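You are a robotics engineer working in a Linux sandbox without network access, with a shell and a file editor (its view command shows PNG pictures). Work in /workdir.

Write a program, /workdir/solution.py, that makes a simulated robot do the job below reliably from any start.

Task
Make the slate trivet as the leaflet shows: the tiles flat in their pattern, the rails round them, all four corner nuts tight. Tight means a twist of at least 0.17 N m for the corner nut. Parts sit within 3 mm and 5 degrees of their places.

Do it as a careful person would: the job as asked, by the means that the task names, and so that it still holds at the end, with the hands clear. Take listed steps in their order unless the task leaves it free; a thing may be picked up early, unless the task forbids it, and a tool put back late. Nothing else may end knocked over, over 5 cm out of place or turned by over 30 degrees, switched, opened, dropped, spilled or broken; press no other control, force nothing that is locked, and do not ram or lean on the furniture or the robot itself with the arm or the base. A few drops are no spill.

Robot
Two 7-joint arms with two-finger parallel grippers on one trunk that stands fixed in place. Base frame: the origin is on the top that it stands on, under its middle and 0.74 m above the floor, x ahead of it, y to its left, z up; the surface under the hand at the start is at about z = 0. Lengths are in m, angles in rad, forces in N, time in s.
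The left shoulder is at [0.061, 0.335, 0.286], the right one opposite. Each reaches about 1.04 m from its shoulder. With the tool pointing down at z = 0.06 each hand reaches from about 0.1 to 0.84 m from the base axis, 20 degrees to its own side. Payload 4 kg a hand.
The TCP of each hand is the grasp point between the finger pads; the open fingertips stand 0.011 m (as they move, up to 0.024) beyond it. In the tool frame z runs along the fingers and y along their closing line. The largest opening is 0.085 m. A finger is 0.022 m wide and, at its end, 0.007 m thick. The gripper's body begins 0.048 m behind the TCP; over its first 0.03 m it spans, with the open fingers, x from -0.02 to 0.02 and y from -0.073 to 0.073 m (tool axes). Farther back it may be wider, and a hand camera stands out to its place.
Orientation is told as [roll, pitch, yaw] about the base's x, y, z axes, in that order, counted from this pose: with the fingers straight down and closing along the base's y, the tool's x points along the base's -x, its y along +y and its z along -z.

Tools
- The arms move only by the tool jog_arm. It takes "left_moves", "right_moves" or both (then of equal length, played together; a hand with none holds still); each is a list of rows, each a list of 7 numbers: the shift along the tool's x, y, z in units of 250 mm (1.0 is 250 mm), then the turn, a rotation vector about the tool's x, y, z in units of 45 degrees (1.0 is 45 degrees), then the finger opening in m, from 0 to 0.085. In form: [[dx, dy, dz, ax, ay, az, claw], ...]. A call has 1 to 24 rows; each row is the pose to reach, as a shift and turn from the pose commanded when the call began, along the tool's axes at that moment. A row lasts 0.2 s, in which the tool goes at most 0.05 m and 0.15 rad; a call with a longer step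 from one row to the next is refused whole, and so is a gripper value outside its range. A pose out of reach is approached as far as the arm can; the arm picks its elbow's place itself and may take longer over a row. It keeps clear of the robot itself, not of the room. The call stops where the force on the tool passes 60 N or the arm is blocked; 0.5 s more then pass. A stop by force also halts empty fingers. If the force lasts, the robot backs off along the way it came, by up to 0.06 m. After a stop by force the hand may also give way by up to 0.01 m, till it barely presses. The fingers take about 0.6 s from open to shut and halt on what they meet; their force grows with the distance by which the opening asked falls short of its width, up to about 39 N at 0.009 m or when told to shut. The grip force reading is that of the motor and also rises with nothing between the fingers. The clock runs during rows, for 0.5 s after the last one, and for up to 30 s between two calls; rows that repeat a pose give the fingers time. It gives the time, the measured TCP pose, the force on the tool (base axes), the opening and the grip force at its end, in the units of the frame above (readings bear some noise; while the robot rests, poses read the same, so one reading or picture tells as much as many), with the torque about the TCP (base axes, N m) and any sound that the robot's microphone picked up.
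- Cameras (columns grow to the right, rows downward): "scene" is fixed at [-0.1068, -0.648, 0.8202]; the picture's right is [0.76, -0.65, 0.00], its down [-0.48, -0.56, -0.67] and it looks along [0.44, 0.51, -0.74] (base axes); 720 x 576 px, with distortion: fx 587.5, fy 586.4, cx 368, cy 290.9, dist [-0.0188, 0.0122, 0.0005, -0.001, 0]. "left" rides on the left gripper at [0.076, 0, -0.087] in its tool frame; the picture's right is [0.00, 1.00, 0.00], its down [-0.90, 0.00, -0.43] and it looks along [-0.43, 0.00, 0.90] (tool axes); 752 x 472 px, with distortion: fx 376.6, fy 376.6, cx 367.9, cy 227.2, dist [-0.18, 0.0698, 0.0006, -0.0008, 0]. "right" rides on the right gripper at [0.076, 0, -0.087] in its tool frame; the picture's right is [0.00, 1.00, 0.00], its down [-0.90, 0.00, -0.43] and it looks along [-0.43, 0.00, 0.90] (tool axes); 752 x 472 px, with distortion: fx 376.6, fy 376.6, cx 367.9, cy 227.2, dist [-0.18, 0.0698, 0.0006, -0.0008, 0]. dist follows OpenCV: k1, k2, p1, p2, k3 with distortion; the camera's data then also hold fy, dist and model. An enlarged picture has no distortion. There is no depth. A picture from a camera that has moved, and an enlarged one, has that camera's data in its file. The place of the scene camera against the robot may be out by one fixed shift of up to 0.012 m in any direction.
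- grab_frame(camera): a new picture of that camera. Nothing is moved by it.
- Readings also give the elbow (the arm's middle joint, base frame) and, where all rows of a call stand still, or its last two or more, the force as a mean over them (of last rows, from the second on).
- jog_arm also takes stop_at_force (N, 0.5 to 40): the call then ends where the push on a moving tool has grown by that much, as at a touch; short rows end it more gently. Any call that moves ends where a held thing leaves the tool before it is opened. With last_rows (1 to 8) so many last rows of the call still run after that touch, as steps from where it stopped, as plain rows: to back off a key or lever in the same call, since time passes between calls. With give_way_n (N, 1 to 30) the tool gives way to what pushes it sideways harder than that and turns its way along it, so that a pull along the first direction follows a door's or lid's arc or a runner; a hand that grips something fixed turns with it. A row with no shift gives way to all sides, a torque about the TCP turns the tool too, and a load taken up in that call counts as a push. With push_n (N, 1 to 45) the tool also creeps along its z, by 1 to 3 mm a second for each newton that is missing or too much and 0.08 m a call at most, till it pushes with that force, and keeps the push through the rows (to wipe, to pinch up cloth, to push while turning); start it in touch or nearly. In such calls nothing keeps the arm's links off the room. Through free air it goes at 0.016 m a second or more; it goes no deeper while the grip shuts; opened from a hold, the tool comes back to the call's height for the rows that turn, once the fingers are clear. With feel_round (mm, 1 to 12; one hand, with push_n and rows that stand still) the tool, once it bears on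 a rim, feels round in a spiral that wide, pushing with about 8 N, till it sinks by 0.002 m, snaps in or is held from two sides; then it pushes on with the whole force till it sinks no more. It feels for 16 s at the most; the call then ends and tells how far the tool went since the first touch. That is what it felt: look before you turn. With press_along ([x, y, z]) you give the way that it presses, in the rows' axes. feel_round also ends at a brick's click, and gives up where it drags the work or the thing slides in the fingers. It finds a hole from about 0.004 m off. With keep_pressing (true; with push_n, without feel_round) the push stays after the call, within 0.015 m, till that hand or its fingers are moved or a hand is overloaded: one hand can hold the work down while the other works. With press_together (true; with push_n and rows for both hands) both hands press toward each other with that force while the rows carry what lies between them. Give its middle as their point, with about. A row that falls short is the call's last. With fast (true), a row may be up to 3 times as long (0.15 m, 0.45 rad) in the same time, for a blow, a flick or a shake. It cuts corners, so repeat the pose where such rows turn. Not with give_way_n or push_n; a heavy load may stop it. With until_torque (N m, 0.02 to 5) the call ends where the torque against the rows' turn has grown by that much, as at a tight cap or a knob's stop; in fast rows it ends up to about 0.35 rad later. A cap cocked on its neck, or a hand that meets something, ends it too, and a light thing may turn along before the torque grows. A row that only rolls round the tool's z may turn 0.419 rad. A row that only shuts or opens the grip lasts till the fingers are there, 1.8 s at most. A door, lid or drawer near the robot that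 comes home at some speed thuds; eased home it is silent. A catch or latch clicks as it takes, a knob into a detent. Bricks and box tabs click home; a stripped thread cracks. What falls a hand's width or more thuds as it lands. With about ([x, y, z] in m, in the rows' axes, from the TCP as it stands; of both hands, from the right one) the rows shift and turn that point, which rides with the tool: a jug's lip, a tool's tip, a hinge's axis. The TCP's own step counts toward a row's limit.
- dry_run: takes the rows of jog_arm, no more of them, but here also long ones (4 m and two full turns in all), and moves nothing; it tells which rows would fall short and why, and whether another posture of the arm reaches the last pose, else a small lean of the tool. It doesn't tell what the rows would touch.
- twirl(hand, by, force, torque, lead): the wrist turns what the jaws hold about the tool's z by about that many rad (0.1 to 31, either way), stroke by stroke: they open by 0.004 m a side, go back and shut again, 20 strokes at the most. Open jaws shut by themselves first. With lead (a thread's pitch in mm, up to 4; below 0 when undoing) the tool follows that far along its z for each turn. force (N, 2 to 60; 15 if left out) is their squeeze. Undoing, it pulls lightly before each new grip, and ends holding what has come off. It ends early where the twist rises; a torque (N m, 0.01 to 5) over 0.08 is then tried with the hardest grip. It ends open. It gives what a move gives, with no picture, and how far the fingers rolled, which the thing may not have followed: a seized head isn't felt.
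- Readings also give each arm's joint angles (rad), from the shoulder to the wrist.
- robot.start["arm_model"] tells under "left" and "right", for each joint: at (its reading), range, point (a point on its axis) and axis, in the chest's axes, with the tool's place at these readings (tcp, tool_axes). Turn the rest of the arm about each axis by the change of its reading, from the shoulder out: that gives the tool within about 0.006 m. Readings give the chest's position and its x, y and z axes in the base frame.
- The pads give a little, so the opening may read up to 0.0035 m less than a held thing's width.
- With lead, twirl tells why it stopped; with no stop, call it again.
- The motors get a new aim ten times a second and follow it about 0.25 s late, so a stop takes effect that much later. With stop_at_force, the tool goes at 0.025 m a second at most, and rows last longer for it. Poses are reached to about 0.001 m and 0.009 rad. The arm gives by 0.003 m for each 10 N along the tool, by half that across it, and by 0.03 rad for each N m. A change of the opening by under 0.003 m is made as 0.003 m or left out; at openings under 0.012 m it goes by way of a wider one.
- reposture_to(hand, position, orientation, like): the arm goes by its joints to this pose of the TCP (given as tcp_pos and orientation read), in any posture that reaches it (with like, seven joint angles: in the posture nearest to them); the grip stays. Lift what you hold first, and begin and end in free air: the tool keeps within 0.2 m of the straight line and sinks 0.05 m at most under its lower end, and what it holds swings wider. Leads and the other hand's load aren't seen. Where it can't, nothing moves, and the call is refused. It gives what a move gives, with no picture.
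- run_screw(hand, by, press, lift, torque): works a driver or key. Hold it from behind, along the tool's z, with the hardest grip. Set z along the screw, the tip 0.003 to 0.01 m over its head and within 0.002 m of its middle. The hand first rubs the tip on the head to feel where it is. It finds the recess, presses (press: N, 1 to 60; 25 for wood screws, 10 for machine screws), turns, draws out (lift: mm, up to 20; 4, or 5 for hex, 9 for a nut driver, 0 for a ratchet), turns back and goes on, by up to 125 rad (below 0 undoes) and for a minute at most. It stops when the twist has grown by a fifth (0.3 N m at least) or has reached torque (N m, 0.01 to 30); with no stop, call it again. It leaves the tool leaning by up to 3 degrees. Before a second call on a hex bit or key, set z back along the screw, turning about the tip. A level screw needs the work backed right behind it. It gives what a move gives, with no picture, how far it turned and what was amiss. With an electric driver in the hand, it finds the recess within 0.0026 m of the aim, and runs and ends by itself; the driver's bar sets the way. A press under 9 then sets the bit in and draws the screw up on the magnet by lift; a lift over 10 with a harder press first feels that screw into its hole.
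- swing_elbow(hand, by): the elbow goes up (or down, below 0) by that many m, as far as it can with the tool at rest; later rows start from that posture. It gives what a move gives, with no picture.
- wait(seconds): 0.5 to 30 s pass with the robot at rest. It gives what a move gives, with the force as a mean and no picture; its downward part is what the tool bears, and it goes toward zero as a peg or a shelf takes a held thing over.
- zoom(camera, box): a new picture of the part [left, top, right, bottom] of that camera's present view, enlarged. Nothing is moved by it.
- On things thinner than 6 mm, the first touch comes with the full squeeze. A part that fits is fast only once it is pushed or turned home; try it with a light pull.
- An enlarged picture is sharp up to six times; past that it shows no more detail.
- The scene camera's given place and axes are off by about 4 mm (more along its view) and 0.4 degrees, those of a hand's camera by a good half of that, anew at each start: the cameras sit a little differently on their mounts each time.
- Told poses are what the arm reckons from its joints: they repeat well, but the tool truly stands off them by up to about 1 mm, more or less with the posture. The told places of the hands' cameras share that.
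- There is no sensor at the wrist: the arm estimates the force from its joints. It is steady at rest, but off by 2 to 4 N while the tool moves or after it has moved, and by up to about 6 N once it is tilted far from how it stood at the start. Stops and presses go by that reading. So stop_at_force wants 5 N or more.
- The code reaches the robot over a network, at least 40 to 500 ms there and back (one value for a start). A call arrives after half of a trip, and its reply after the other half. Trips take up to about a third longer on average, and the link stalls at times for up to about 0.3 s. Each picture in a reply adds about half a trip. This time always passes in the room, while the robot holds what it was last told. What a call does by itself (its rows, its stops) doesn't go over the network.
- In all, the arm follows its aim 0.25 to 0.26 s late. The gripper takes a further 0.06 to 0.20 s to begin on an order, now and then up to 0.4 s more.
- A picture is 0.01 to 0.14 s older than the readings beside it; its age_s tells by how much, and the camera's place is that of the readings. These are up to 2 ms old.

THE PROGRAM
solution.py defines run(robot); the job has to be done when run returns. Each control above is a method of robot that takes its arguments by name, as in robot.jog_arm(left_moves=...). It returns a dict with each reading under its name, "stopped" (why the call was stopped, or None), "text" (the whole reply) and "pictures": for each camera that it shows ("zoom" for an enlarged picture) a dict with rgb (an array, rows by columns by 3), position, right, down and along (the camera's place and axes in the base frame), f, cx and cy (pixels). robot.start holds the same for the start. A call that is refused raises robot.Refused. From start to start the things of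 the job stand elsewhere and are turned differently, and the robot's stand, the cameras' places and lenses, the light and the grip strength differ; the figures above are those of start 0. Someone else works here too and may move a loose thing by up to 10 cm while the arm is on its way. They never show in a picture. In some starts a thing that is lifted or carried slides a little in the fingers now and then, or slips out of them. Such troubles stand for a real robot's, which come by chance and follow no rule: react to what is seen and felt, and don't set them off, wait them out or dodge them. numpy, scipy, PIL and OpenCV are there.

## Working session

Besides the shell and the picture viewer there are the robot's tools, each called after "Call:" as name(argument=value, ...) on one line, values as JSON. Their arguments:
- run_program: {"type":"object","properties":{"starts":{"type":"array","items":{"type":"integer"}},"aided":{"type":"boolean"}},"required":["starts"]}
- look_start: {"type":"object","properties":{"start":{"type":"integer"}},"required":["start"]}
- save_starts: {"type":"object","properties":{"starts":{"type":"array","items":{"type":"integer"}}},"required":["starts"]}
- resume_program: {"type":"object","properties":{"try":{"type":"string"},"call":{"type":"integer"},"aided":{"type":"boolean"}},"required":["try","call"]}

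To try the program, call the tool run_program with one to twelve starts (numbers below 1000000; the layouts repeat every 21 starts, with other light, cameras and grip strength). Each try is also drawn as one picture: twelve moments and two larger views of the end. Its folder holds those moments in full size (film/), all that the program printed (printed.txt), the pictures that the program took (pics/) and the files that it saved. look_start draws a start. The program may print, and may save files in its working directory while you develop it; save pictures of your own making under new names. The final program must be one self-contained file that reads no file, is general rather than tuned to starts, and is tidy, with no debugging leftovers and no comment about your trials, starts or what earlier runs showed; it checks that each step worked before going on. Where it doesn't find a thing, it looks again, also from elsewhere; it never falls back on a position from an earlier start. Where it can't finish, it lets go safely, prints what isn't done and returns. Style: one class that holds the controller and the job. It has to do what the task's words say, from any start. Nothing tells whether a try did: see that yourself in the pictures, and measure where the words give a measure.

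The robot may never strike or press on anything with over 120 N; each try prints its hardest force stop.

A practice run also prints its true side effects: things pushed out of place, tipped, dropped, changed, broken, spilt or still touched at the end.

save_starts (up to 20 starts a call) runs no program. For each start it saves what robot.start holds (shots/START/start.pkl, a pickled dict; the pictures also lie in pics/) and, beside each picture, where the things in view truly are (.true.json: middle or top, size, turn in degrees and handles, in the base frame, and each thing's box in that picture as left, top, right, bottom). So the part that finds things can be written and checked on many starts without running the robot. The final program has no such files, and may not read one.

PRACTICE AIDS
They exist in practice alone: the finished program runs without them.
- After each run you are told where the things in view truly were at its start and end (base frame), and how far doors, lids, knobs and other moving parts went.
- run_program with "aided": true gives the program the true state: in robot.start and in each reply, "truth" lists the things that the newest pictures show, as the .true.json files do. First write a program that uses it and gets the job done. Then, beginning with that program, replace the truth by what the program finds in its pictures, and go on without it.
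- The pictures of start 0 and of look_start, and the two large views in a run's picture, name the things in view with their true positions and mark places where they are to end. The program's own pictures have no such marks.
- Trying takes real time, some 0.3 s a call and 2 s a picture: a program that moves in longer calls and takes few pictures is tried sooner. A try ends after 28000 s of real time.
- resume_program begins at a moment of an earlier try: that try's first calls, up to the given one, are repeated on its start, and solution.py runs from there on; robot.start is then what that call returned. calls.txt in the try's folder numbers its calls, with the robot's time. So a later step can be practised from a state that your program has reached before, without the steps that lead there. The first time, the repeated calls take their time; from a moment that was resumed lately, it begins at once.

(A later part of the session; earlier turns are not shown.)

```bash
cd /workdir; cat src/b_vision.py
```

```text
# ---------------------------------------------------------------- pictures

# Tones are the logs of brightness, of red over blue and of red over green.
TONE_MIX = np.array([[1 / 3, 1, 1], [1 / 3, 0, -1], [1 / 3, -1, 0]], np.float32)
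STEP = 0.5


def make_view(picture, frame=None):
    """A picture with its camera."""
    if frame is None:
        frame = np.eye(4)
        axes = np.array([picture["right"], picture["down"], picture["along"]], float).T
        frame[:3, :3] = Rotation.from_matrix(axes).as_matrix()
        frame[:3, 3] = picture["position"]
    rgb = np.asarray(picture["rgb"], np.float32) + 12
    return Item(light=rgb ** 1.8, tones=np.log(rgb) @ TONE_MIX, frame=frame, blocked=np.zeros(rgb.shape[:2], np.uint8),
                focal=np.array([picture["f"], picture.get("fy", picture["f"])], float),
                centre=np.array([picture["cx"], picture["cy"]], float),
                dist=np.array(picture.get("dist", np.zeros(5)), float))


def project(view, points):
    """Pixels of points given in the base frame; what is behind the camera lands far outside."""
    local = (points - view.frame[:3, 3]) @ view.frame[:3, :3]
    depth = np.maximum(local[..., 2], 1e-3)
    x, y = np.clip(local[..., 0] / depth, -4, 4), np.clip(local[..., 1] / depth, -4, 4)
    k1, k2, p1, p2, k3 = view.dist
    rr = x * x + y * y
    held = np.minimum(rr, 2.2)
    radial = 1 + held * (k1 + held * (k2 + held * k3))
    bent = np.stack([x * radial + 2 * p1 * x * y + p2 * (rr + 2 * x * x),
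                     y * radial + p1 * (rr + 2 * y * y) + 2 * p2 * x * y], -1)
    return np.where(local[..., 2:] > 1e-3, bent * view.focal + view.centre, -1e4)


def on_level(view, pixels, z):
    """Where the rays through these pixels meet the level z."""
    matrix = np.array([[view.focal[0], 0, view.centre[0]], [0, view.focal[1], view.centre[1]], [0, 0, 1]])
    flat = cv2.undistortPointsIter(np.asarray(pixels, float).reshape(-1, 1, 2), matrix, view.dist, None, None,
                                   (3, 30, 1e-8)).reshape(-1, 2)
    rays = np.c_[flat, np.ones(len(flat))] @ view.frame[:3, :3].T
    return view.frame[:3, 3] + rays * ((z - view.frame[2, 3]) / np.minimum(rays[:, 2], -1e-3))[:, None]


def in_sight(view, pixels, border=4):
    height, width = view.blocked.shape
    x, y = pixels[..., 0], pixels[..., 1]
    inside = (x >= border) & (x < width - border) & (y >= border) & (y < height - border)
    return inside & (view.blocked[np.clip(y, 0, height - 1).astype(int), np.clip(x, 0, width - 1).astype(int)] == 0)


def sample(image, pixels):
    grid = pixels.reshape(pixels.shape[0], -1, 2).astype(np.float32)
    values = cv2.remap(image, grid, None, cv2.INTER_LINEAR, borderMode=cv2.BORDER_REPLICATE)
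    return values.reshape(*pixels.shape[:-1], *image.shape[2:])


def block_out(view, corners, grow=0):
    """Mark the convex hull of these points as hidden."""
    ahead = (corners - view.frame[:3, 3]) @ view.frame[:3, 2] > 0.01
    if ahead.sum() >= 3:
        hull = cv2.convexHull(project(view, corners[ahead]).round().astype(np.int32))
        cv2.fillConvexPoly(view.blocked, hull, 1)
        if grow:
            cv2.polylines(view.blocked, [hull], True, 1, 2 * grow)


def block_fingers(view, tool, opening):
    grow = int(round(view.focal[0] / 110))
    for solid in finger_solids(tool, opening):
        block_out(view, solid.corners, grow)
    side, tip = opening / 2, tip_length(opening)
    inner = [(0.014, side + 0.002, tip - 0.04), (0.014, side + 0.014, tip - 0.04), (0.019, 0.006, -0.075), (0.019, 0.025, -0.075)]
    outer = [(0.014, side + 0.01, tip - 0.047), (0.014, side + 0.031, tip - 0.046), (0.014, 0.025, -0.075), (0.014, 0.066, -0.075)]
    palm = [(0.0375, y, z) for y in (0, 0.015) for z in (-0.0646, -0.075)]
    for link, sign in itertools.product((inner, outer, palm), (1, -1)):
        block_out(view, carry(tool, [(face * x, sign * y, z) for x, y, z in link for face in (1, -1)]), grow)


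def block_balls(view, balls):
    """Mark what these balls (x, y, z, radius) hide."""
    for *centre, radius in balls:
        away = centre - view.frame[:3, 3]
        if np.linalg.norm(away) > 1.2 * radius:
            across = unit(np.cross(away, view.frame[:3, 1]))
            ring = circle(0, 0, radius / np.sqrt(1 - radius ** 2 / (away @ away)), 12)
            block_out(view, centre + ring @ np.array([across, unit(np.cross(away, across))]))


def visible_edges(view, model, frame, blockers):
    """The pieces of a model's edges that the camera sees, which of them form its outline, and what share of it."""
    eye = carry(inverse(frame), view.frame[:3, 3])
    edges = model.edges
    sight = unit(eye - edges[:, :3])
    first, second = (sight * edges[:, 7:10]).sum(1), (sight * edges[:, 10:13]).sum(1)
    outline = (first > 0) != (second > 0)
    keep = outline | (np.minimum(first, second) > 0.12)
    keep &= np.abs((sight * edges[:, 3:6]).sum(1)) < 0.9
    for solid in model.solids:
        keep &= ~hides(solid, edges[:, :3], eye, -2 * BEVEL)
    outline |= edges[:, 13] != EDGE
    facing = max(1, (keep & outline).sum())
    for sign in (-1, 1):
        ends = carry(frame, edges[:, :3] + sign * edges[:, 3:6] * edges[:, 6:7])
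        keep &= in_sight(view, project(view, ends))
        for solid in blockers:
            keep &= ~hides(solid, ends, view.frame[:3, 3], 0.0004)
    return edges[keep], outline[keep], (keep & outline).sum() / facing


def edge_pixels(view, edges, frame):
    """Nine pixels along each piece of edge, and its normal in the picture."""
    spread = np.linspace(-1, 1, 9)[None, :, None]
    pixels = project(view, carry(frame, edges[:, None, :3] + spread * (edges[:, 3:6] * edges[:, 6:7])[:, None]))
    along = unit(pixels[:, -1] - pixels[:, 0])
    return pixels, np.c_[-along[:, 1], along[:, 0]]


def edge_responses(view, edges, pixels, normals, reach):
    """The contrast found across each piece of edge at each offset."""
    pad, count = 8, int(np.ceil(reach / STEP))
    offsets = np.arange(-count - pad, count + pad + 1) * STEP
    spots = pixels[:, None] + offsets[None, :, None, None] * normals[:, None, None]
    profile = sample(view.light, spots).mean(2)
    level = ndimage.uniform_filter1d(ndimage.maximum_filter1d(profile, 2 * pad + 1, axis=1), 3, axis=1)
    slopes = ndimage.gaussian_filter1d(profile, 1.5, axis=1, order=1) / level
    steps = 4 * np.linalg.norm(slopes @ TONE_MIX * (1, 1.6, 2.2), axis=2)
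    lines = 14 * (ndimage.gaussian_filter1d(profile, 2.0, axis=1, order=2) / level).mean(2)
    response = np.where(edges[:, 13:] == LINE, np.maximum(lines, 0), steps) * in_sight(view, spots[:, :, 4], 1)
    return offsets[pad:-pad], response[:, pad:-pad]


def best_match(jacobian, strengths, offsets, slack, finest):
    """The change of pose that lays most edge pieces on found edges, by a search from coarse to fine."""
    dice, index = np.random.default_rng(0), np.arange(len(jacobian))
    changes = np.vstack([np.zeros(6), dice.normal(size=(1500, 6)) * slack])
    width = max(finest, offsets[-1] / 6)
    while True:
        span = int(np.ceil(1.5 * width / STEP))
        dome = -0.4 * (np.arange(-span, span + 1) * STEP / width) ** 2
        near = ndimage.grey_dilation(strengths, structure=dome[None], mode="constant").clip(0)
        near[:, [0, -1]] = 0
        bins = np.clip((changes @ jacobian.T - offsets[0]) / STEP + 0.5, 0, len(offsets) - 1).astype(int)
        score = near[index, bins].sum(1) - 0.15 * ((changes / slack) ** 2).sum(1)
        changes = changes[np.argsort(-score)[:50]]
        if width <= finest:
            return changes[0]
        scaled = jacobian * slack / (0.6 * width)
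        spread = np.linalg.cholesky(np.linalg.inv(scaled.T @ scaled / len(scaled) + 4 * np.eye(6)))
        changes = np.vstack([changes, changes.repeat(30, 0) + dice.normal(size=(1500, 6)) @ spread.T * slack])
        width = max(finest, 0.6 * width)


def fit(view, model, frame, slack, blockers=()):
    """Fit a model to the edges of a picture.

    slack gives, for each shift and turn in the model's own axes, how far the guess may be out.
    The result holds the pose, the share of the outline that was found, and the pose's uncertainty.
    """
    slack, start = np.maximum(np.array(slack, float), 1e-7), frame
    finest = max(0.7, 0.00025 * view.focal[0] / np.linalg.norm(frame[:3, 3] - view.frame[:3, 3]))
    for stage, leeway in enumerate((slack, slack / 4, slack * 0)):
        edges, outline, whole = visible_edges(view, model, frame, blockers)
        if outline.sum() < 4:
            return Item(frame=start, share=0.0, whole=0.0, seen=0, doubt=slack)
        pixels, normals = edge_pixels(view, edges, frame)
        nudges = [project(view, carry(frame @ screw(1e-5 * axis), edges[:, :3])) for axis in np.eye(6)]
        jacobian = np.stack([((nudged - pixels[:, 4]) * normals).sum(1) / 1e-5 for nudged in nudges], 1)
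        reach = min(70, 2.2 * np.linalg.norm(jacobian * leeway, axis=1).max() + 3 * finest)
        offsets, response = edge_responses(view, edges, pixels, normals, reach)
        peaks = np.where(response >= ndimage.maximum_filter1d(response, 3), response, 0)
        strengths = peaks ** 2 / (peaks ** 2 + 0.1 ** 2) * np.where(outline, 1.0, 0.4)[:, None]
        if stage < 2:
            frame = frame @ screw(best_match(jacobian, strengths, offsets, leeway, finest))
    drift, change, index = unscrew(inverse(start) @ frame), np.zeros(6), np.arange(len(edges))
    for _ in range(6):
        nearness = np.exp(-0.5 * ((offsets - (jacobian @ change)[:, None]) / finest) ** 2)
        best = np.clip((strengths * nearness).argmax(1), 1, len(offsets) - 2)
        before, peak, after = (response[index, best + k] for k in (-1, 0, 1))
        found = offsets[best] + STEP * np.clip(0.5 * (before - after) / np.minimum(before - 2 * peak + after, -1e-6), -1, 1)
        miss = (found - jacobian @ change) / finest
        weight = strengths[index, best] / (1 + miss ** 2) ** 2 / finest ** 2
        normal = jacobian.T @ (weight[:, None] * jacobian) + np.diag(1 / slack ** 2)
        change = np.linalg.solve(normal, jacobian.T @ (weight * found) - drift / slack ** 2)
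    good = (np.abs(miss) < 1.6) & (peaks[index, best] > 0.06)
    # A long part matches along its sides wherever it slides, so the least supported direction caps the share.
    across = unit(jacobian[:, :2])
    weakest = eigvalsh(*(across[pieces].T @ across[pieces] + 1.5 * np.eye(2) for pieces in (good & outline, outline)))[0]
    return Item(frame=frame @ screw(change), share=min(good[outline].mean(), weakest + 0.3), whole=whole, edges=edges,
                seen=int(outline.sum()), good=good, outline=outline, normals=normals, weakest=weakest,
                pixels=pixels[:, 4] + normals * found[:, None], doubt=np.sqrt(np.diag(np.linalg.inv(normal))))


def misses(view, result, frame):
    """By how many millimetres the edges found in a fit miss the model, were it at this pose."""
    points = carry(frame, result.edges[result.good, :3])
    across = ((project(view, points) - result.pixels[result.good]) * result.normals[result.good]).sum(1)
    return 1000 * across * np.linalg.norm(points - view.frame[:3, 3], axis=1) / view.focal[0]
```

```bash
cd /workdir; cat src/c_find.py; cat src/d_arm.py
```

```text
# ---------------------------------------------------------------- finding things

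# Lowest and highest tones of each thing against the bare table.
COLOURS = {name: np.array(ranges).T for name, ranges in {
    "table": [(-0.5, 0.25), (-0.08, 0.1), (-0.05, 0.05)],
    "board": [(-0.65, -0.1), (0.36, 0.68), (0.12, 0.28)],
    "long rail": [(-1.6, -0.3), (0.25, 0.95), (0.22, 0.65)],
    "short rail": [(-1.6, -0.3), (0.25, 0.95), (0.22, 0.65)],
    "orange tile": [(-0.85, -0.25), (0.55, 1.1), (0.29, 0.52)],
    "green tile": [(-1.2, -0.15), (-0.2, 0.05), (-0.35, -0.11)],
    "beige tile": [(-0.6, 0.05), (0.14, 0.31), (0.02, 0.13)],
    "grey tile": [(-0.62, -0.2), (-0.18, -0.045), (-0.05, 0.03)],
    "black tile": [(-2.2, -0.72), (-0.15, 0.08), (-0.05, 0.07)],
    "nut": [(-1.7, 0.5), (0.3, 1.5), (-0.05, 0.38)],
}.items()}


def likeness(name, tones):
    low, high = COLOURS[name]
    return np.clip(np.minimum(tones - low, high - tones) / (0.2, 0.065, 0.05) + 1, 0, 1).min(-1)


def table_tint(view):
    """The tones of the bare table: the least warm of the bright colours in the picture."""
    tones = view.tones[::4, ::4][view.blocked[::4, ::4] == 0]
    tones = tones[tones[:, 0] > np.percentile(tones[:, 0], 95) - 0.4]
    return np.median(tones[np.abs(tones[:, 1] - np.percentile(tones[:, 1], 15)) < 0.08], 0)


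def lighting(tones):
    """How bright the bare table would be where the table or the board shows these tones."""
    return tones[..., 0] + 0.35 * np.clip(tones[..., 1] / 0.5, 0, 1)


def chart(view, z, middle, radius, cell):
    """A picture laid out on the level z as seen from straight above, in tones against the table."""
    steps = np.arange(-radius, radius, cell)
    points = np.dstack(np.meshgrid(middle[0] + steps, middle[1] + steps, [z]))
    pixels = project(view, points)
    seen = in_sight(view, pixels) & (unit(view.frame[:3, 3] - points)[..., 2] > 0.3)
    tones = sample(cv2.GaussianBlur(view.tones, (0, 0), 0.8), pixels) - view.tint.astype(np.float32)
    window = np.ones((2 * int(0.04 / cell) + 1,) * 2, np.uint8)
    light = cv2.dilate(np.where(seen, lighting(tones), -9).astype(np.float32), window)
    light = cv2.erode(np.where(seen, light, 9).astype(np.float32), window)
    bare = (seen & (np.abs(tones[..., 1]) < 0.1) & (tones[..., 0] > light - 0.1)).astype(np.float32)
    size = (int(0.12 / cell),) * 2
    tones[..., 1:] -= cv2.blur(tones[..., 1:] * bare[..., None], size) / (cv2.blur(bare, size)[..., None] + 0.05)
    tones[..., 0] -= np.maximum(light, -1.0)
    return Item(points=points, tones=tones, seen=seen, cell=cell)


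def best_places(plan, evidence, model, period, band, least):
    """Poses, best first, where the evidence fills a model's outline and is lacking round it."""
    size = np.linalg.norm(model.outline, axis=1).max()
    steps = np.arange(-int((size + band) / plan.cell) - 1, int((size + band) / plan.cell) + 2) * plan.cell
    grid, column = np.dstack(np.meshgrid(steps, steps, [0.0])), prism(model.outline, -1, 1)
    yaws = np.linspace(0, period, max(1, int(period * size / (0.7 * band))), endpoint=False)
    best, best_yaw = np.full(evidence.shape, -1.0, np.float32), np.zeros(evidence.shape)
    for yaw in yaws:
        distance = outside(placed(column, pose(yaw=yaw)), grid)
        inner, outer = distance < -0.15 * band, (distance > 0.3 * band) & (distance < 1.2 * band)
        kernel = (inner / inner.sum() - outer / outer.sum()).astype(np.float32)
        score = cv2.filter2D(evidence.astype(np.float32), -1, kernel, borderType=cv2.BORDER_CONSTANT)
        best_yaw[score > best] = yaw
        best = np.maximum(best, score)
    peaks = np.argwhere((best > least) & (best >= ndimage.maximum_filter(best, int(0.025 / plan.cell))))
    peaks = sorted(map(tuple, peaks), key=lambda peak: -best[peak])
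    return [pose(*plan.points[peak][:2], 0, best_yaw[peak]) for peak in peaks[:8]]


def colour_fit(view, name, frame):
    """How well a part's top has its colour, how far that runs on past a side, and how bare its surroundings are."""
    model = KINDS[name].shape
    outline, normals = model.outline, model.body.normals[:-2, :2]
    middles = (outline + np.roll(outline, -1, 0)) / 2

    def tones_at(points, z):
        pixels = project(view, carry(frame, np.c_[points, np.full(len(points), z)]))
        return sample(view.tones, pixels[None])[0] - view.tint, in_sight(view, pixels)

    ring, seen = tones_at(np.vstack([p + d * normals for p in (outline, middles) for d in (0.014, 0.024)]), 0)
    top, shown = tones_at(np.vstack([f * p for p in (outline, middles) for f in (0.45, 0.6, 0.75)]), model.top)
    if seen.sum() < 4 or shown.sum() < 4:
        return 0.0, 1.0, 0.0
    white = np.array([np.percentile(lighting(ring[seen]), 70), 0, 0])
    bare = np.maximum(likeness("table", ring[seen] - white), likeness("board", ring[seen] - white))
    beyond = [tones_at(middles + 0.008 * normals, z) for z in (0, model.top)]
    spill = np.min([likeness(name, tones - white) * visible for tones, visible in beyond], 0)
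    return likeness(name, top[shown] - white).mean(), spill.max(), bare.mean() * (white[0] > -0.9)


def hue_fit(view, name, frame):
    """How much of a part's top has its hue, however bright it is; from close by, colours may look paler."""
    model = KINDS[name].shape
    ring = np.vstack([model.outline, (model.outline + np.roll(model.outline, -1, 0)) / 2])
    points = np.vstack([np.c_[share * ring, np.full(len(ring), model.top)] for share in (0.45, 0.6, 0.75)])
    pixels = project(view, carry(frame, points))
    tones = sample(view.tones, pixels[None])[0][in_sight(view, pixels)] - view.tint
    tones[:, 0] = COLOURS[name][:, 0].mean()
    return max(likeness(name, tones * (1, gain, gain)).mean() for gain in (1, 1.4)) if len(tones) else 0.0


def find_parts(view, names, middle, radius, level=0.0, blockers=()):
    """The parts of these kinds that lie on a level within a square round the middle."""
    plan, found = chart(view, level + 0.008, middle, radius, 0.002), []
    for name in names:
        kind = KINDS[name]
        size = np.abs(kind.shape.outline).max()
        slack = (max(0.003, 0.08 * size), 0.003, 0.0005, 0, 0, min(0.08, 0.002 / size) if kind.period else 0)
        for guess in best_places(plan, likeness(name, plan.tones) * plan.seen, kind.shape, kind.period, 0.009, 0.42):
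            result = fit(view, kind.shape, raised(guess, level), slack, blockers)
            match, spill, bare = colour_fit(view, name, result.frame)
            merit = result.share * result.whole * match * min(1.0, bare / 0.8) * (1 - 0.5 * spill)
            if result.share > 0.65 and result.whole > 0.85 and merit > 0.5:
                found.append((merit + 3 * size, loose_part(name, levelled(result.frame, level))))
    kept = []
    for _, part in sorted(found, key=lambda pair: -pair[0]):
        if not any(overlap(part, other) for other in kept):
            kept.append(part)
    return kept


def apart(part, other):
    return np.linalg.norm(part.frame[:2, 3] - other.frame[:2, 3])


def overlap(part, other):
    """Whether the middle of one of two parts lies within the other."""
    return any(outside(placed(prism(KINDS[a.name].shape.outline, -1, 1), levelled(a.frame)), b.frame[:3, 3]) < 0.003
               for a, b in ((part, other), (other, part)))


def fit_together(views, model, guess, slack, mounting):
    """Fit a thing that stands on the table to several pictures: its place and how many edges bear it out.

    The model's pose is the place times its mounting.
    """
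    spread = np.array([0.01, 0.01, 0.05])
    fits = [(view, fit(view, model, guess @ mounting, slack)) for view in views]
    fits = [(view, result) for view, result in fits if result.share > 0.45]

    def moved(change):
        return guess @ pose(change[0], change[1], 0, change[2])

    def misfit(change):
        rows = [view.trust * misses(view, result, moved(change) @ mounting) for view, result in fits]
        return np.concatenate(rows + [change / spread])

    change = least_squares(misfit, np.zeros(3), x_scale=spread, loss="soft_l1").x
    return moved(change), sum(view.trust * result.share ** 2 * result.seen for view, result in fits)


def find_board(views):
    """The pose of the bare board; None if it isn't seen."""
    plans = [chart(view, BOARD_HEIGHT, (0.35, 0), 0.6, 0.004) for view in views]
    weights = [plan.seen * view.trust for plan, view in zip(plans, views)]
    evidence = sum((2 * likeness("board", plan.tones) - 1) * weight for plan, weight in zip(plans, weights))
    found = [fit_together(views, BOARD, guess, (0.007, 0.007, 0, 0, 0, 0.04), pose(z=BOARD_HEIGHT))
             for guess in best_places(plans[0], evidence / (sum(weights) + 0.05), BOARD, np.pi, 0.014, 0.6)]
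    place, support = max(found, key=lambda pair: pair[1], default=(None, 0))
    return raised(place, BOARD_HEIGHT) if support > 25 else None


def drawing_score(views, stances):
    """For each x, y and yaw of the leaflet, how many drawings on white paper are seen where they should be."""
    cell = [(0, 0), (0.02, 0.01), (-0.02, 0.01), (0.02, -0.01), (-0.02, -0.01),
            (0.058, -0.02), (-0.058, -0.02), (0.058, 0.005), (-0.058, 0.005)]
    right, back, up = carry(PAGE_MOUNTING, [(x + dx, y + dy, 0) for x, y in PAGE_DRAWINGS for dx, dy in cell]).T
    x, y, yaw = stances.T[:, :, None]
    points = np.stack([x + right * np.cos(yaw) - back * np.sin(yaw), y + right * np.sin(yaw) + back * np.cos(yaw),
                       up + 0 * x], -1)
    total = 0
    for view in views:
        pixels = project(view, points).reshape(len(stances), -1, len(cell), 2)
        seen, tones = in_sight(view, pixels), sample(view.tones, pixels) - view.tint
        white = tones[..., 0] - 1.5 * np.abs(tones[..., 1])
        paper = np.where(seen[..., 5:], white[..., 5:], 1).min(2)
        ink = (np.clip((paper[..., None] - white[..., :5]) / 0.25 - 0.4, -0.5, 1) * seen[..., :5]).mean(2)
        total = total + (np.where(paper > -0.9, ink, -0.3) * seen[..., 5:].mean(2) ** 0.5).sum(1)
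    return total


def find_leaflet(views, board):
    """The middle of the leaflet's foot (y toward its back) along a side of the board; None if it isn't seen."""
    dice = np.random.default_rng(0)
    along, back, turn = dice.uniform((-0.25, 0.09, -0.35), (0.25, 0.28, 0.35), (16000, 3)).T
    side = dice.choice([-1, 1], len(along))
    feet = carry(board, np.c_[along, back * side, 0 * along])
    stances = np.c_[feet[:, :2], heading(board) + turn + np.pi * (side < 0)]
    for spread in np.outer((1, 1, 0.5, 0.25), (0.01, 0.01, 0.04)):
        stances = stances[np.argsort(-drawing_score(views, stances))[:100]]
        stances = np.vstack([stances, stances.repeat(20, 0) + dice.normal(size=(2000, 3)) * spread])
    scores = drawing_score(views, stances)
    if scores.max() < 4:
        return None
    x, y, yaw = stances[scores.argmax()]
    return fit_together(views, PAGE, pose(x, y, 0, yaw), (0.007, 0.003, 0.006, 0.008, 0.025, 0.012), PAGE_MOUNTING)[0]


def find_wall(views, leaflet):
    """The foot of the wall behind the leaflet (y into it), where the bright table ends; None if it isn't seen."""
    turns, depths = np.arange(-0.25, 0.25, 0.008), np.arange(0.12, 0.5, 0.004)
    grid = np.dstack(np.meshgrid(np.arange(-0.7, 0.7, 0.008), depths, [0.0]))
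    scores = np.zeros((len(turns), len(depths) - 4))
    for view, (k, turn) in itertools.product(views, enumerate(turns)):
        pixels = project(view, carry(leaflet @ pose(yaw=turn), grid))
        tones, seen = sample(view.tones, pixels) - view.tint, in_sight(view, pixels)
        drop = tones[:-4, :, 0] - np.minimum(tones[3:-1, :, 0], tones[4:, :, 0])
        table = (np.abs(tones[:-4, :, 1]) < 0.15) & (tones[:-4, :, 0] > -1.0)
        scores[k] += (np.clip(drop / 0.25 - 0.6, -0.6, 1) * table * seen[:-4] * seen[4:]).sum(1)
    k, row = np.unravel_index(scores.argmax(), scores.shape)
    return leaflet @ pose(yaw=turns[k]) @ pose(y=depths[row + 2]) if scores.max() > 15 else None
# ---------------------------------------------------------------- the arms
#
# A station tells a tool's pose as its arm sees it: bearing and distance of the wrist from the shoulder, height of
# the TCP, roll (0 with the camera on the far side), lean outward and lean sideways.

BEARING, REACH, HEIGHT, ROLL, OUTWARD, SIDEWAYS = range(6)
EASY_POSTURE = np.array([0, 0.55, 0, 1.6, 0, np.pi - 2.15, 0])
JOINT_MARGINS = np.array([[0.1, 1.4, 0.1, 0.25, 0.1, 0.1, 0.1], [0.1, 0.65, 0.1, 0.02, 0.1, 0.1, 0.1]])


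def make_arm(hand, start):
    model, chest = start["arm_model"][hand], np.array(start["chest position"], float)
    axes, points, tool = unit(np.array(model["axis"])), np.array(model["point"]), pose(*model["tcp"])
    tool[:3, :3] = Rotation.from_matrix(np.transpose(model["tool_axes"])).as_matrix()
    return Item(hand=hand, chest=chest, axes=axes, points=points, zero=np.array(model["at"]), tool=tool,
                limits=np.transpose(model["range"]) + JOINT_MARGINS * [[1], [-1]], sign=np.sign(axes[0, 2]),
                shoulder=chest + (*points[0, :2], points[1, 2]), claw=WIDE_OPEN, load=None, mishaps=[],
                mount=np.eye(4), tint=None)


def kinematics(arm, angles):
    """For stacks of joint angles: a point on each joint's axis, the axes, and the tool's pose."""
    turn, shift, points, axes = np.tile(np.eye(3), (*angles.shape[:-1], 1, 1)), arm.chest, [], []
    for axis, point, by in zip(arm.axes, arm.points, np.moveaxis(angles - arm.zero, -1, 0)[..., None, None]):
        points.append(turn @ point + shift)
        axes.append(turn @ axis)
        cross = np.array([[0, -axis[2], axis[1]], [axis[2], 0, -axis[0]], [-axis[1], axis[0], 0]])
        turn = turn @ (np.eye(3) + np.sin(by) * cross + (1 - np.cos(by)) * (cross @ cross))
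        shift = points[-1] - turn @ point
    return np.stack(points, -2), np.stack(axes, -2), stacked(turn, shift) @ arm.tool


def stacked(turns, shifts):
    frames = np.tile(np.eye(4), (*shifts.shape[:-1], 1, 1))
    frames[..., :3, :3], frames[..., :3, 3] = turns, shifts
    return frames


def shortfall(tools, goals):
    """The shifts and (small) turns that are missing from tools to goals."""
    turns = np.cross(tools[..., :3, :3], goals[..., :3, :3], axis=-2).sum(-1) / 2
    return np.concatenate([goals[..., :3, 3] - tools[..., :3, 3], turns], -1)


def follow(arm, angles, path):
    """The joint angles along a path of tool poses: the arm moves its joints as little as it can."""
    out = []
    for goals in path:
        for _ in range(2):
            points, axes, tools = kinematics(arm, angles)
            rates = np.concatenate([np.cross(axes, tools[..., None, :3, 3] - points), axes], -1)
            pull = np.linalg.solve(rates.swapaxes(-1, -2) @ rates + 1e-5 * np.eye(6), shortfall(tools, goals)[..., None])
            angles = angles + np.clip((rates @ pull)[..., 0], -0.5, 0.5)
        out.append(angles)
    return np.array(out)


def reaches(arm, angles, goals, spare=0.0):
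    """Whether these joint angles reach the goals and keep this far within their limits."""
    missed = np.abs(shortfall(kinematics(arm, angles)[2], goals)).max(-1)
    return (missed < 0.003) & ((angles > arm.limits[0] + spare) & (angles < arm.limits[1] - spare)).all(-1)


def about_vertical(angles):
    return Rotation.from_rotvec(np.outer(angles, UP))


def tools_at(arm, stations):
    bearing, reach, height, roll, outward, sideways = stations.reshape(-1, 6).T
    lean = Rotation.from_rotvec(np.c_[sideways, -outward, 0 * roll])
    turns = (about_vertical(bearing) * lean * about_vertical(np.pi + roll)).as_matrix() @ TOOL_DOWN[:3, :3]
    wrists = arm.shoulder[:2] + reach[:, None] * np.c_[np.cos(bearing), np.sin(bearing)]
    return stacked(turns, np.c_[wrists + HAND_LENGTH * turns[:, :2, 2], height]).reshape(*stations.shape[:-1], 4, 4)


def stations_of(arm, tools):
    flat = tools.reshape(-1, 4, 4)
    wrists = flat[:, :3, 3] - HAND_LENGTH * flat[:, :3, 2] - arm.shoulder
    bearing = np.arctan2(wrists[:, 1], wrists[:, 0])
    local = about_vertical(-bearing).as_matrix() @ flat[:, :3, :3]
    lean = unit(np.cross(DOWN, local[:, :, 2])) * np.arccos(np.clip(-local[:, 2:, 2], -1, 1))
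    upright = Rotation.from_rotvec(-lean).as_matrix() @ local
    return np.c_[bearing, np.hypot(*wrists[:, :2].T), flat[:, 2, 3], np.arctan2(upright[:, 1, 0], upright[:, 0, 0]),
                 -lean[:, 1], lean[:, 0]].reshape(*tools.shape[:-2], 6)


def postures(arm, stations):
    """The joint angles with which an arm, its elbow up at first, arrives at these stations."""
    angles = EASY_POSTURE + np.outer(stations[:, BEARING], np.eye(7)[0] * arm.sign)
    steps = np.linspace(stations_of(arm, kinematics(arm, angles)[2]), stations, 8)[[1, 2, 3, 4, 5, 6, 7, 7]]
    return follow(arm, angles, tools_at(arm, steps))[-1]


def leg(arm, start, end):
    """The stations, a row apart, on the straight way from one station to another."""
    probe = tools_at(arm, np.linspace(start, end, 25))
    steps = shortfall(probe[:-1], probe[1:])
    rows = 24 * max(np.linalg.norm(steps[:, :3], axis=1).max() / ROW_SHIFT,
                    np.linalg.norm(steps[:, 3:], axis=1).max() / ROW_TURN)
    return np.linspace(start, end, int(np.ceil(rows - 0.01)) + 1)[1:]


def way_length(starts, ends):
    """About how many seconds the tool takes between stations."""
    return np.abs((ends - starts) * (2.5, 5, 5, 1.5, 1.5, 1.5)).max(-1)


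def beads(a, b, count, radius):
    """Balls (x, y, z, radius) strung from a to b; a and b may be stacks of points."""
    a, b = np.asarray(a, float)[..., None, :], np.asarray(b, float)[..., None, :]
    centres = a + (b - a) * np.linspace(0, 1, count)[:, None]
    return np.concatenate([centres, np.full((*centres.shape[:-1], 1), radius)], -1)


def hand_balls(opening):
    """Balls that cover a gripper and its camera, in tool axes."""
    tip, side = tip_length(opening), opening / 2
    pairs = [(0.006, side + 0.004, tip - 0.005, 0.006), (-0.006, side + 0.004, tip - 0.005, 0.006),
             (0, side + 0.006, tip - 0.022, 0.012), (0, side + 0.016, tip - 0.052, 0.018),
             (0, 0.044 + 0.25 * side, -0.066, 0.020), (0, 0.02, -0.07, 0.026),
             (0.082, 0.014, -0.098, 0.02), (0.082, 0.036, -0.098, 0.018), (0.055, 0.028, -0.15, 0.024)]
    single = [(0, 0, -0.1, 0.044), (-0.036, 0, -0.1, 0.018)] + [(0, 0, -z, 0.048) for z in (0.14, 0.18, 0.22, 0.26)]
    return np.array(single + [(x, sign * y, z, radius) for x, y, z, radius in pairs for sign in (1, -1)])


def load_balls(name, grip):
    """Balls along the outline of a held part, in tool axes."""
    model = KINDS[name].shape
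    ring = np.c_[model.outline, np.full(len(model.outline), model.top / 2)][::1 if KINDS[name].period else 6]
    points = np.vstack([np.linspace(a, b, 1 + int(np.linalg.norm(b - a) / 0.03), endpoint=False)
                        for a, b in zip(ring, np.roll(ring, -1, 0))])
    return np.c_[carry(inverse(grip), points), np.full(len(points), model.top / 2)]


def arm_balls(arm, angles, local):
    """Balls that cover an arm at stacks of joint angles, together with balls given in tool axes."""
    points, _, tools = kinematics(arm, angles)
    centres = local[:, :3] @ tools[..., :3, :3].swapaxes(-1, -2) + tools[..., None, :3, 3]
    hand = np.concatenate([centres, np.broadcast_to(local[:, 3:], (*centres.shape[:-1], 1))], -1)
    shoulder, elbow, wrist = np.moveaxis(points[..., [1, 3, 5], :], -2, 0)
    return np.concatenate([beads(shoulder, elbow, 8, 0.058)[..., 3:, :], beads(elbow, wrist, 7, 0.054)[..., 1:, :], hand], -2)


def stand_balls(shoulders):
    """Balls that cover the columns of the arms and the mast between them."""
    columns = [beads(shoulder * (1, 1, 0), shoulder, 8, 0.054) for shoulder in shoulders]
    bracket = [beads((0.057, 0.012 * side, 0.09), (-0.11, 0.02 * side, 0.09), 10, 0.018) for side in (1, -1)]
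    mast = [beads((0, 0, 0.005), (0, 0, 0.045), 3, 0.051), beads((0.015, 0, 0.12), (-0.17, 0, 0.85), 22, 0.03)]
    return np.vstack(columns + bracket + mast)


def ball_gaps(balls, others):
    """How far each ball of a stack is from the nearest of the other balls."""
    nearest = (cdist(balls[..., :3].reshape(-1, 3), others[:, :3]) - others[:, 3]).min(1)
    return nearest.reshape(balls.shape[:-1]) - balls[..., 3]


def lowest(balls):
    return (balls[..., 2] - balls[..., 3]).min(-1)
```

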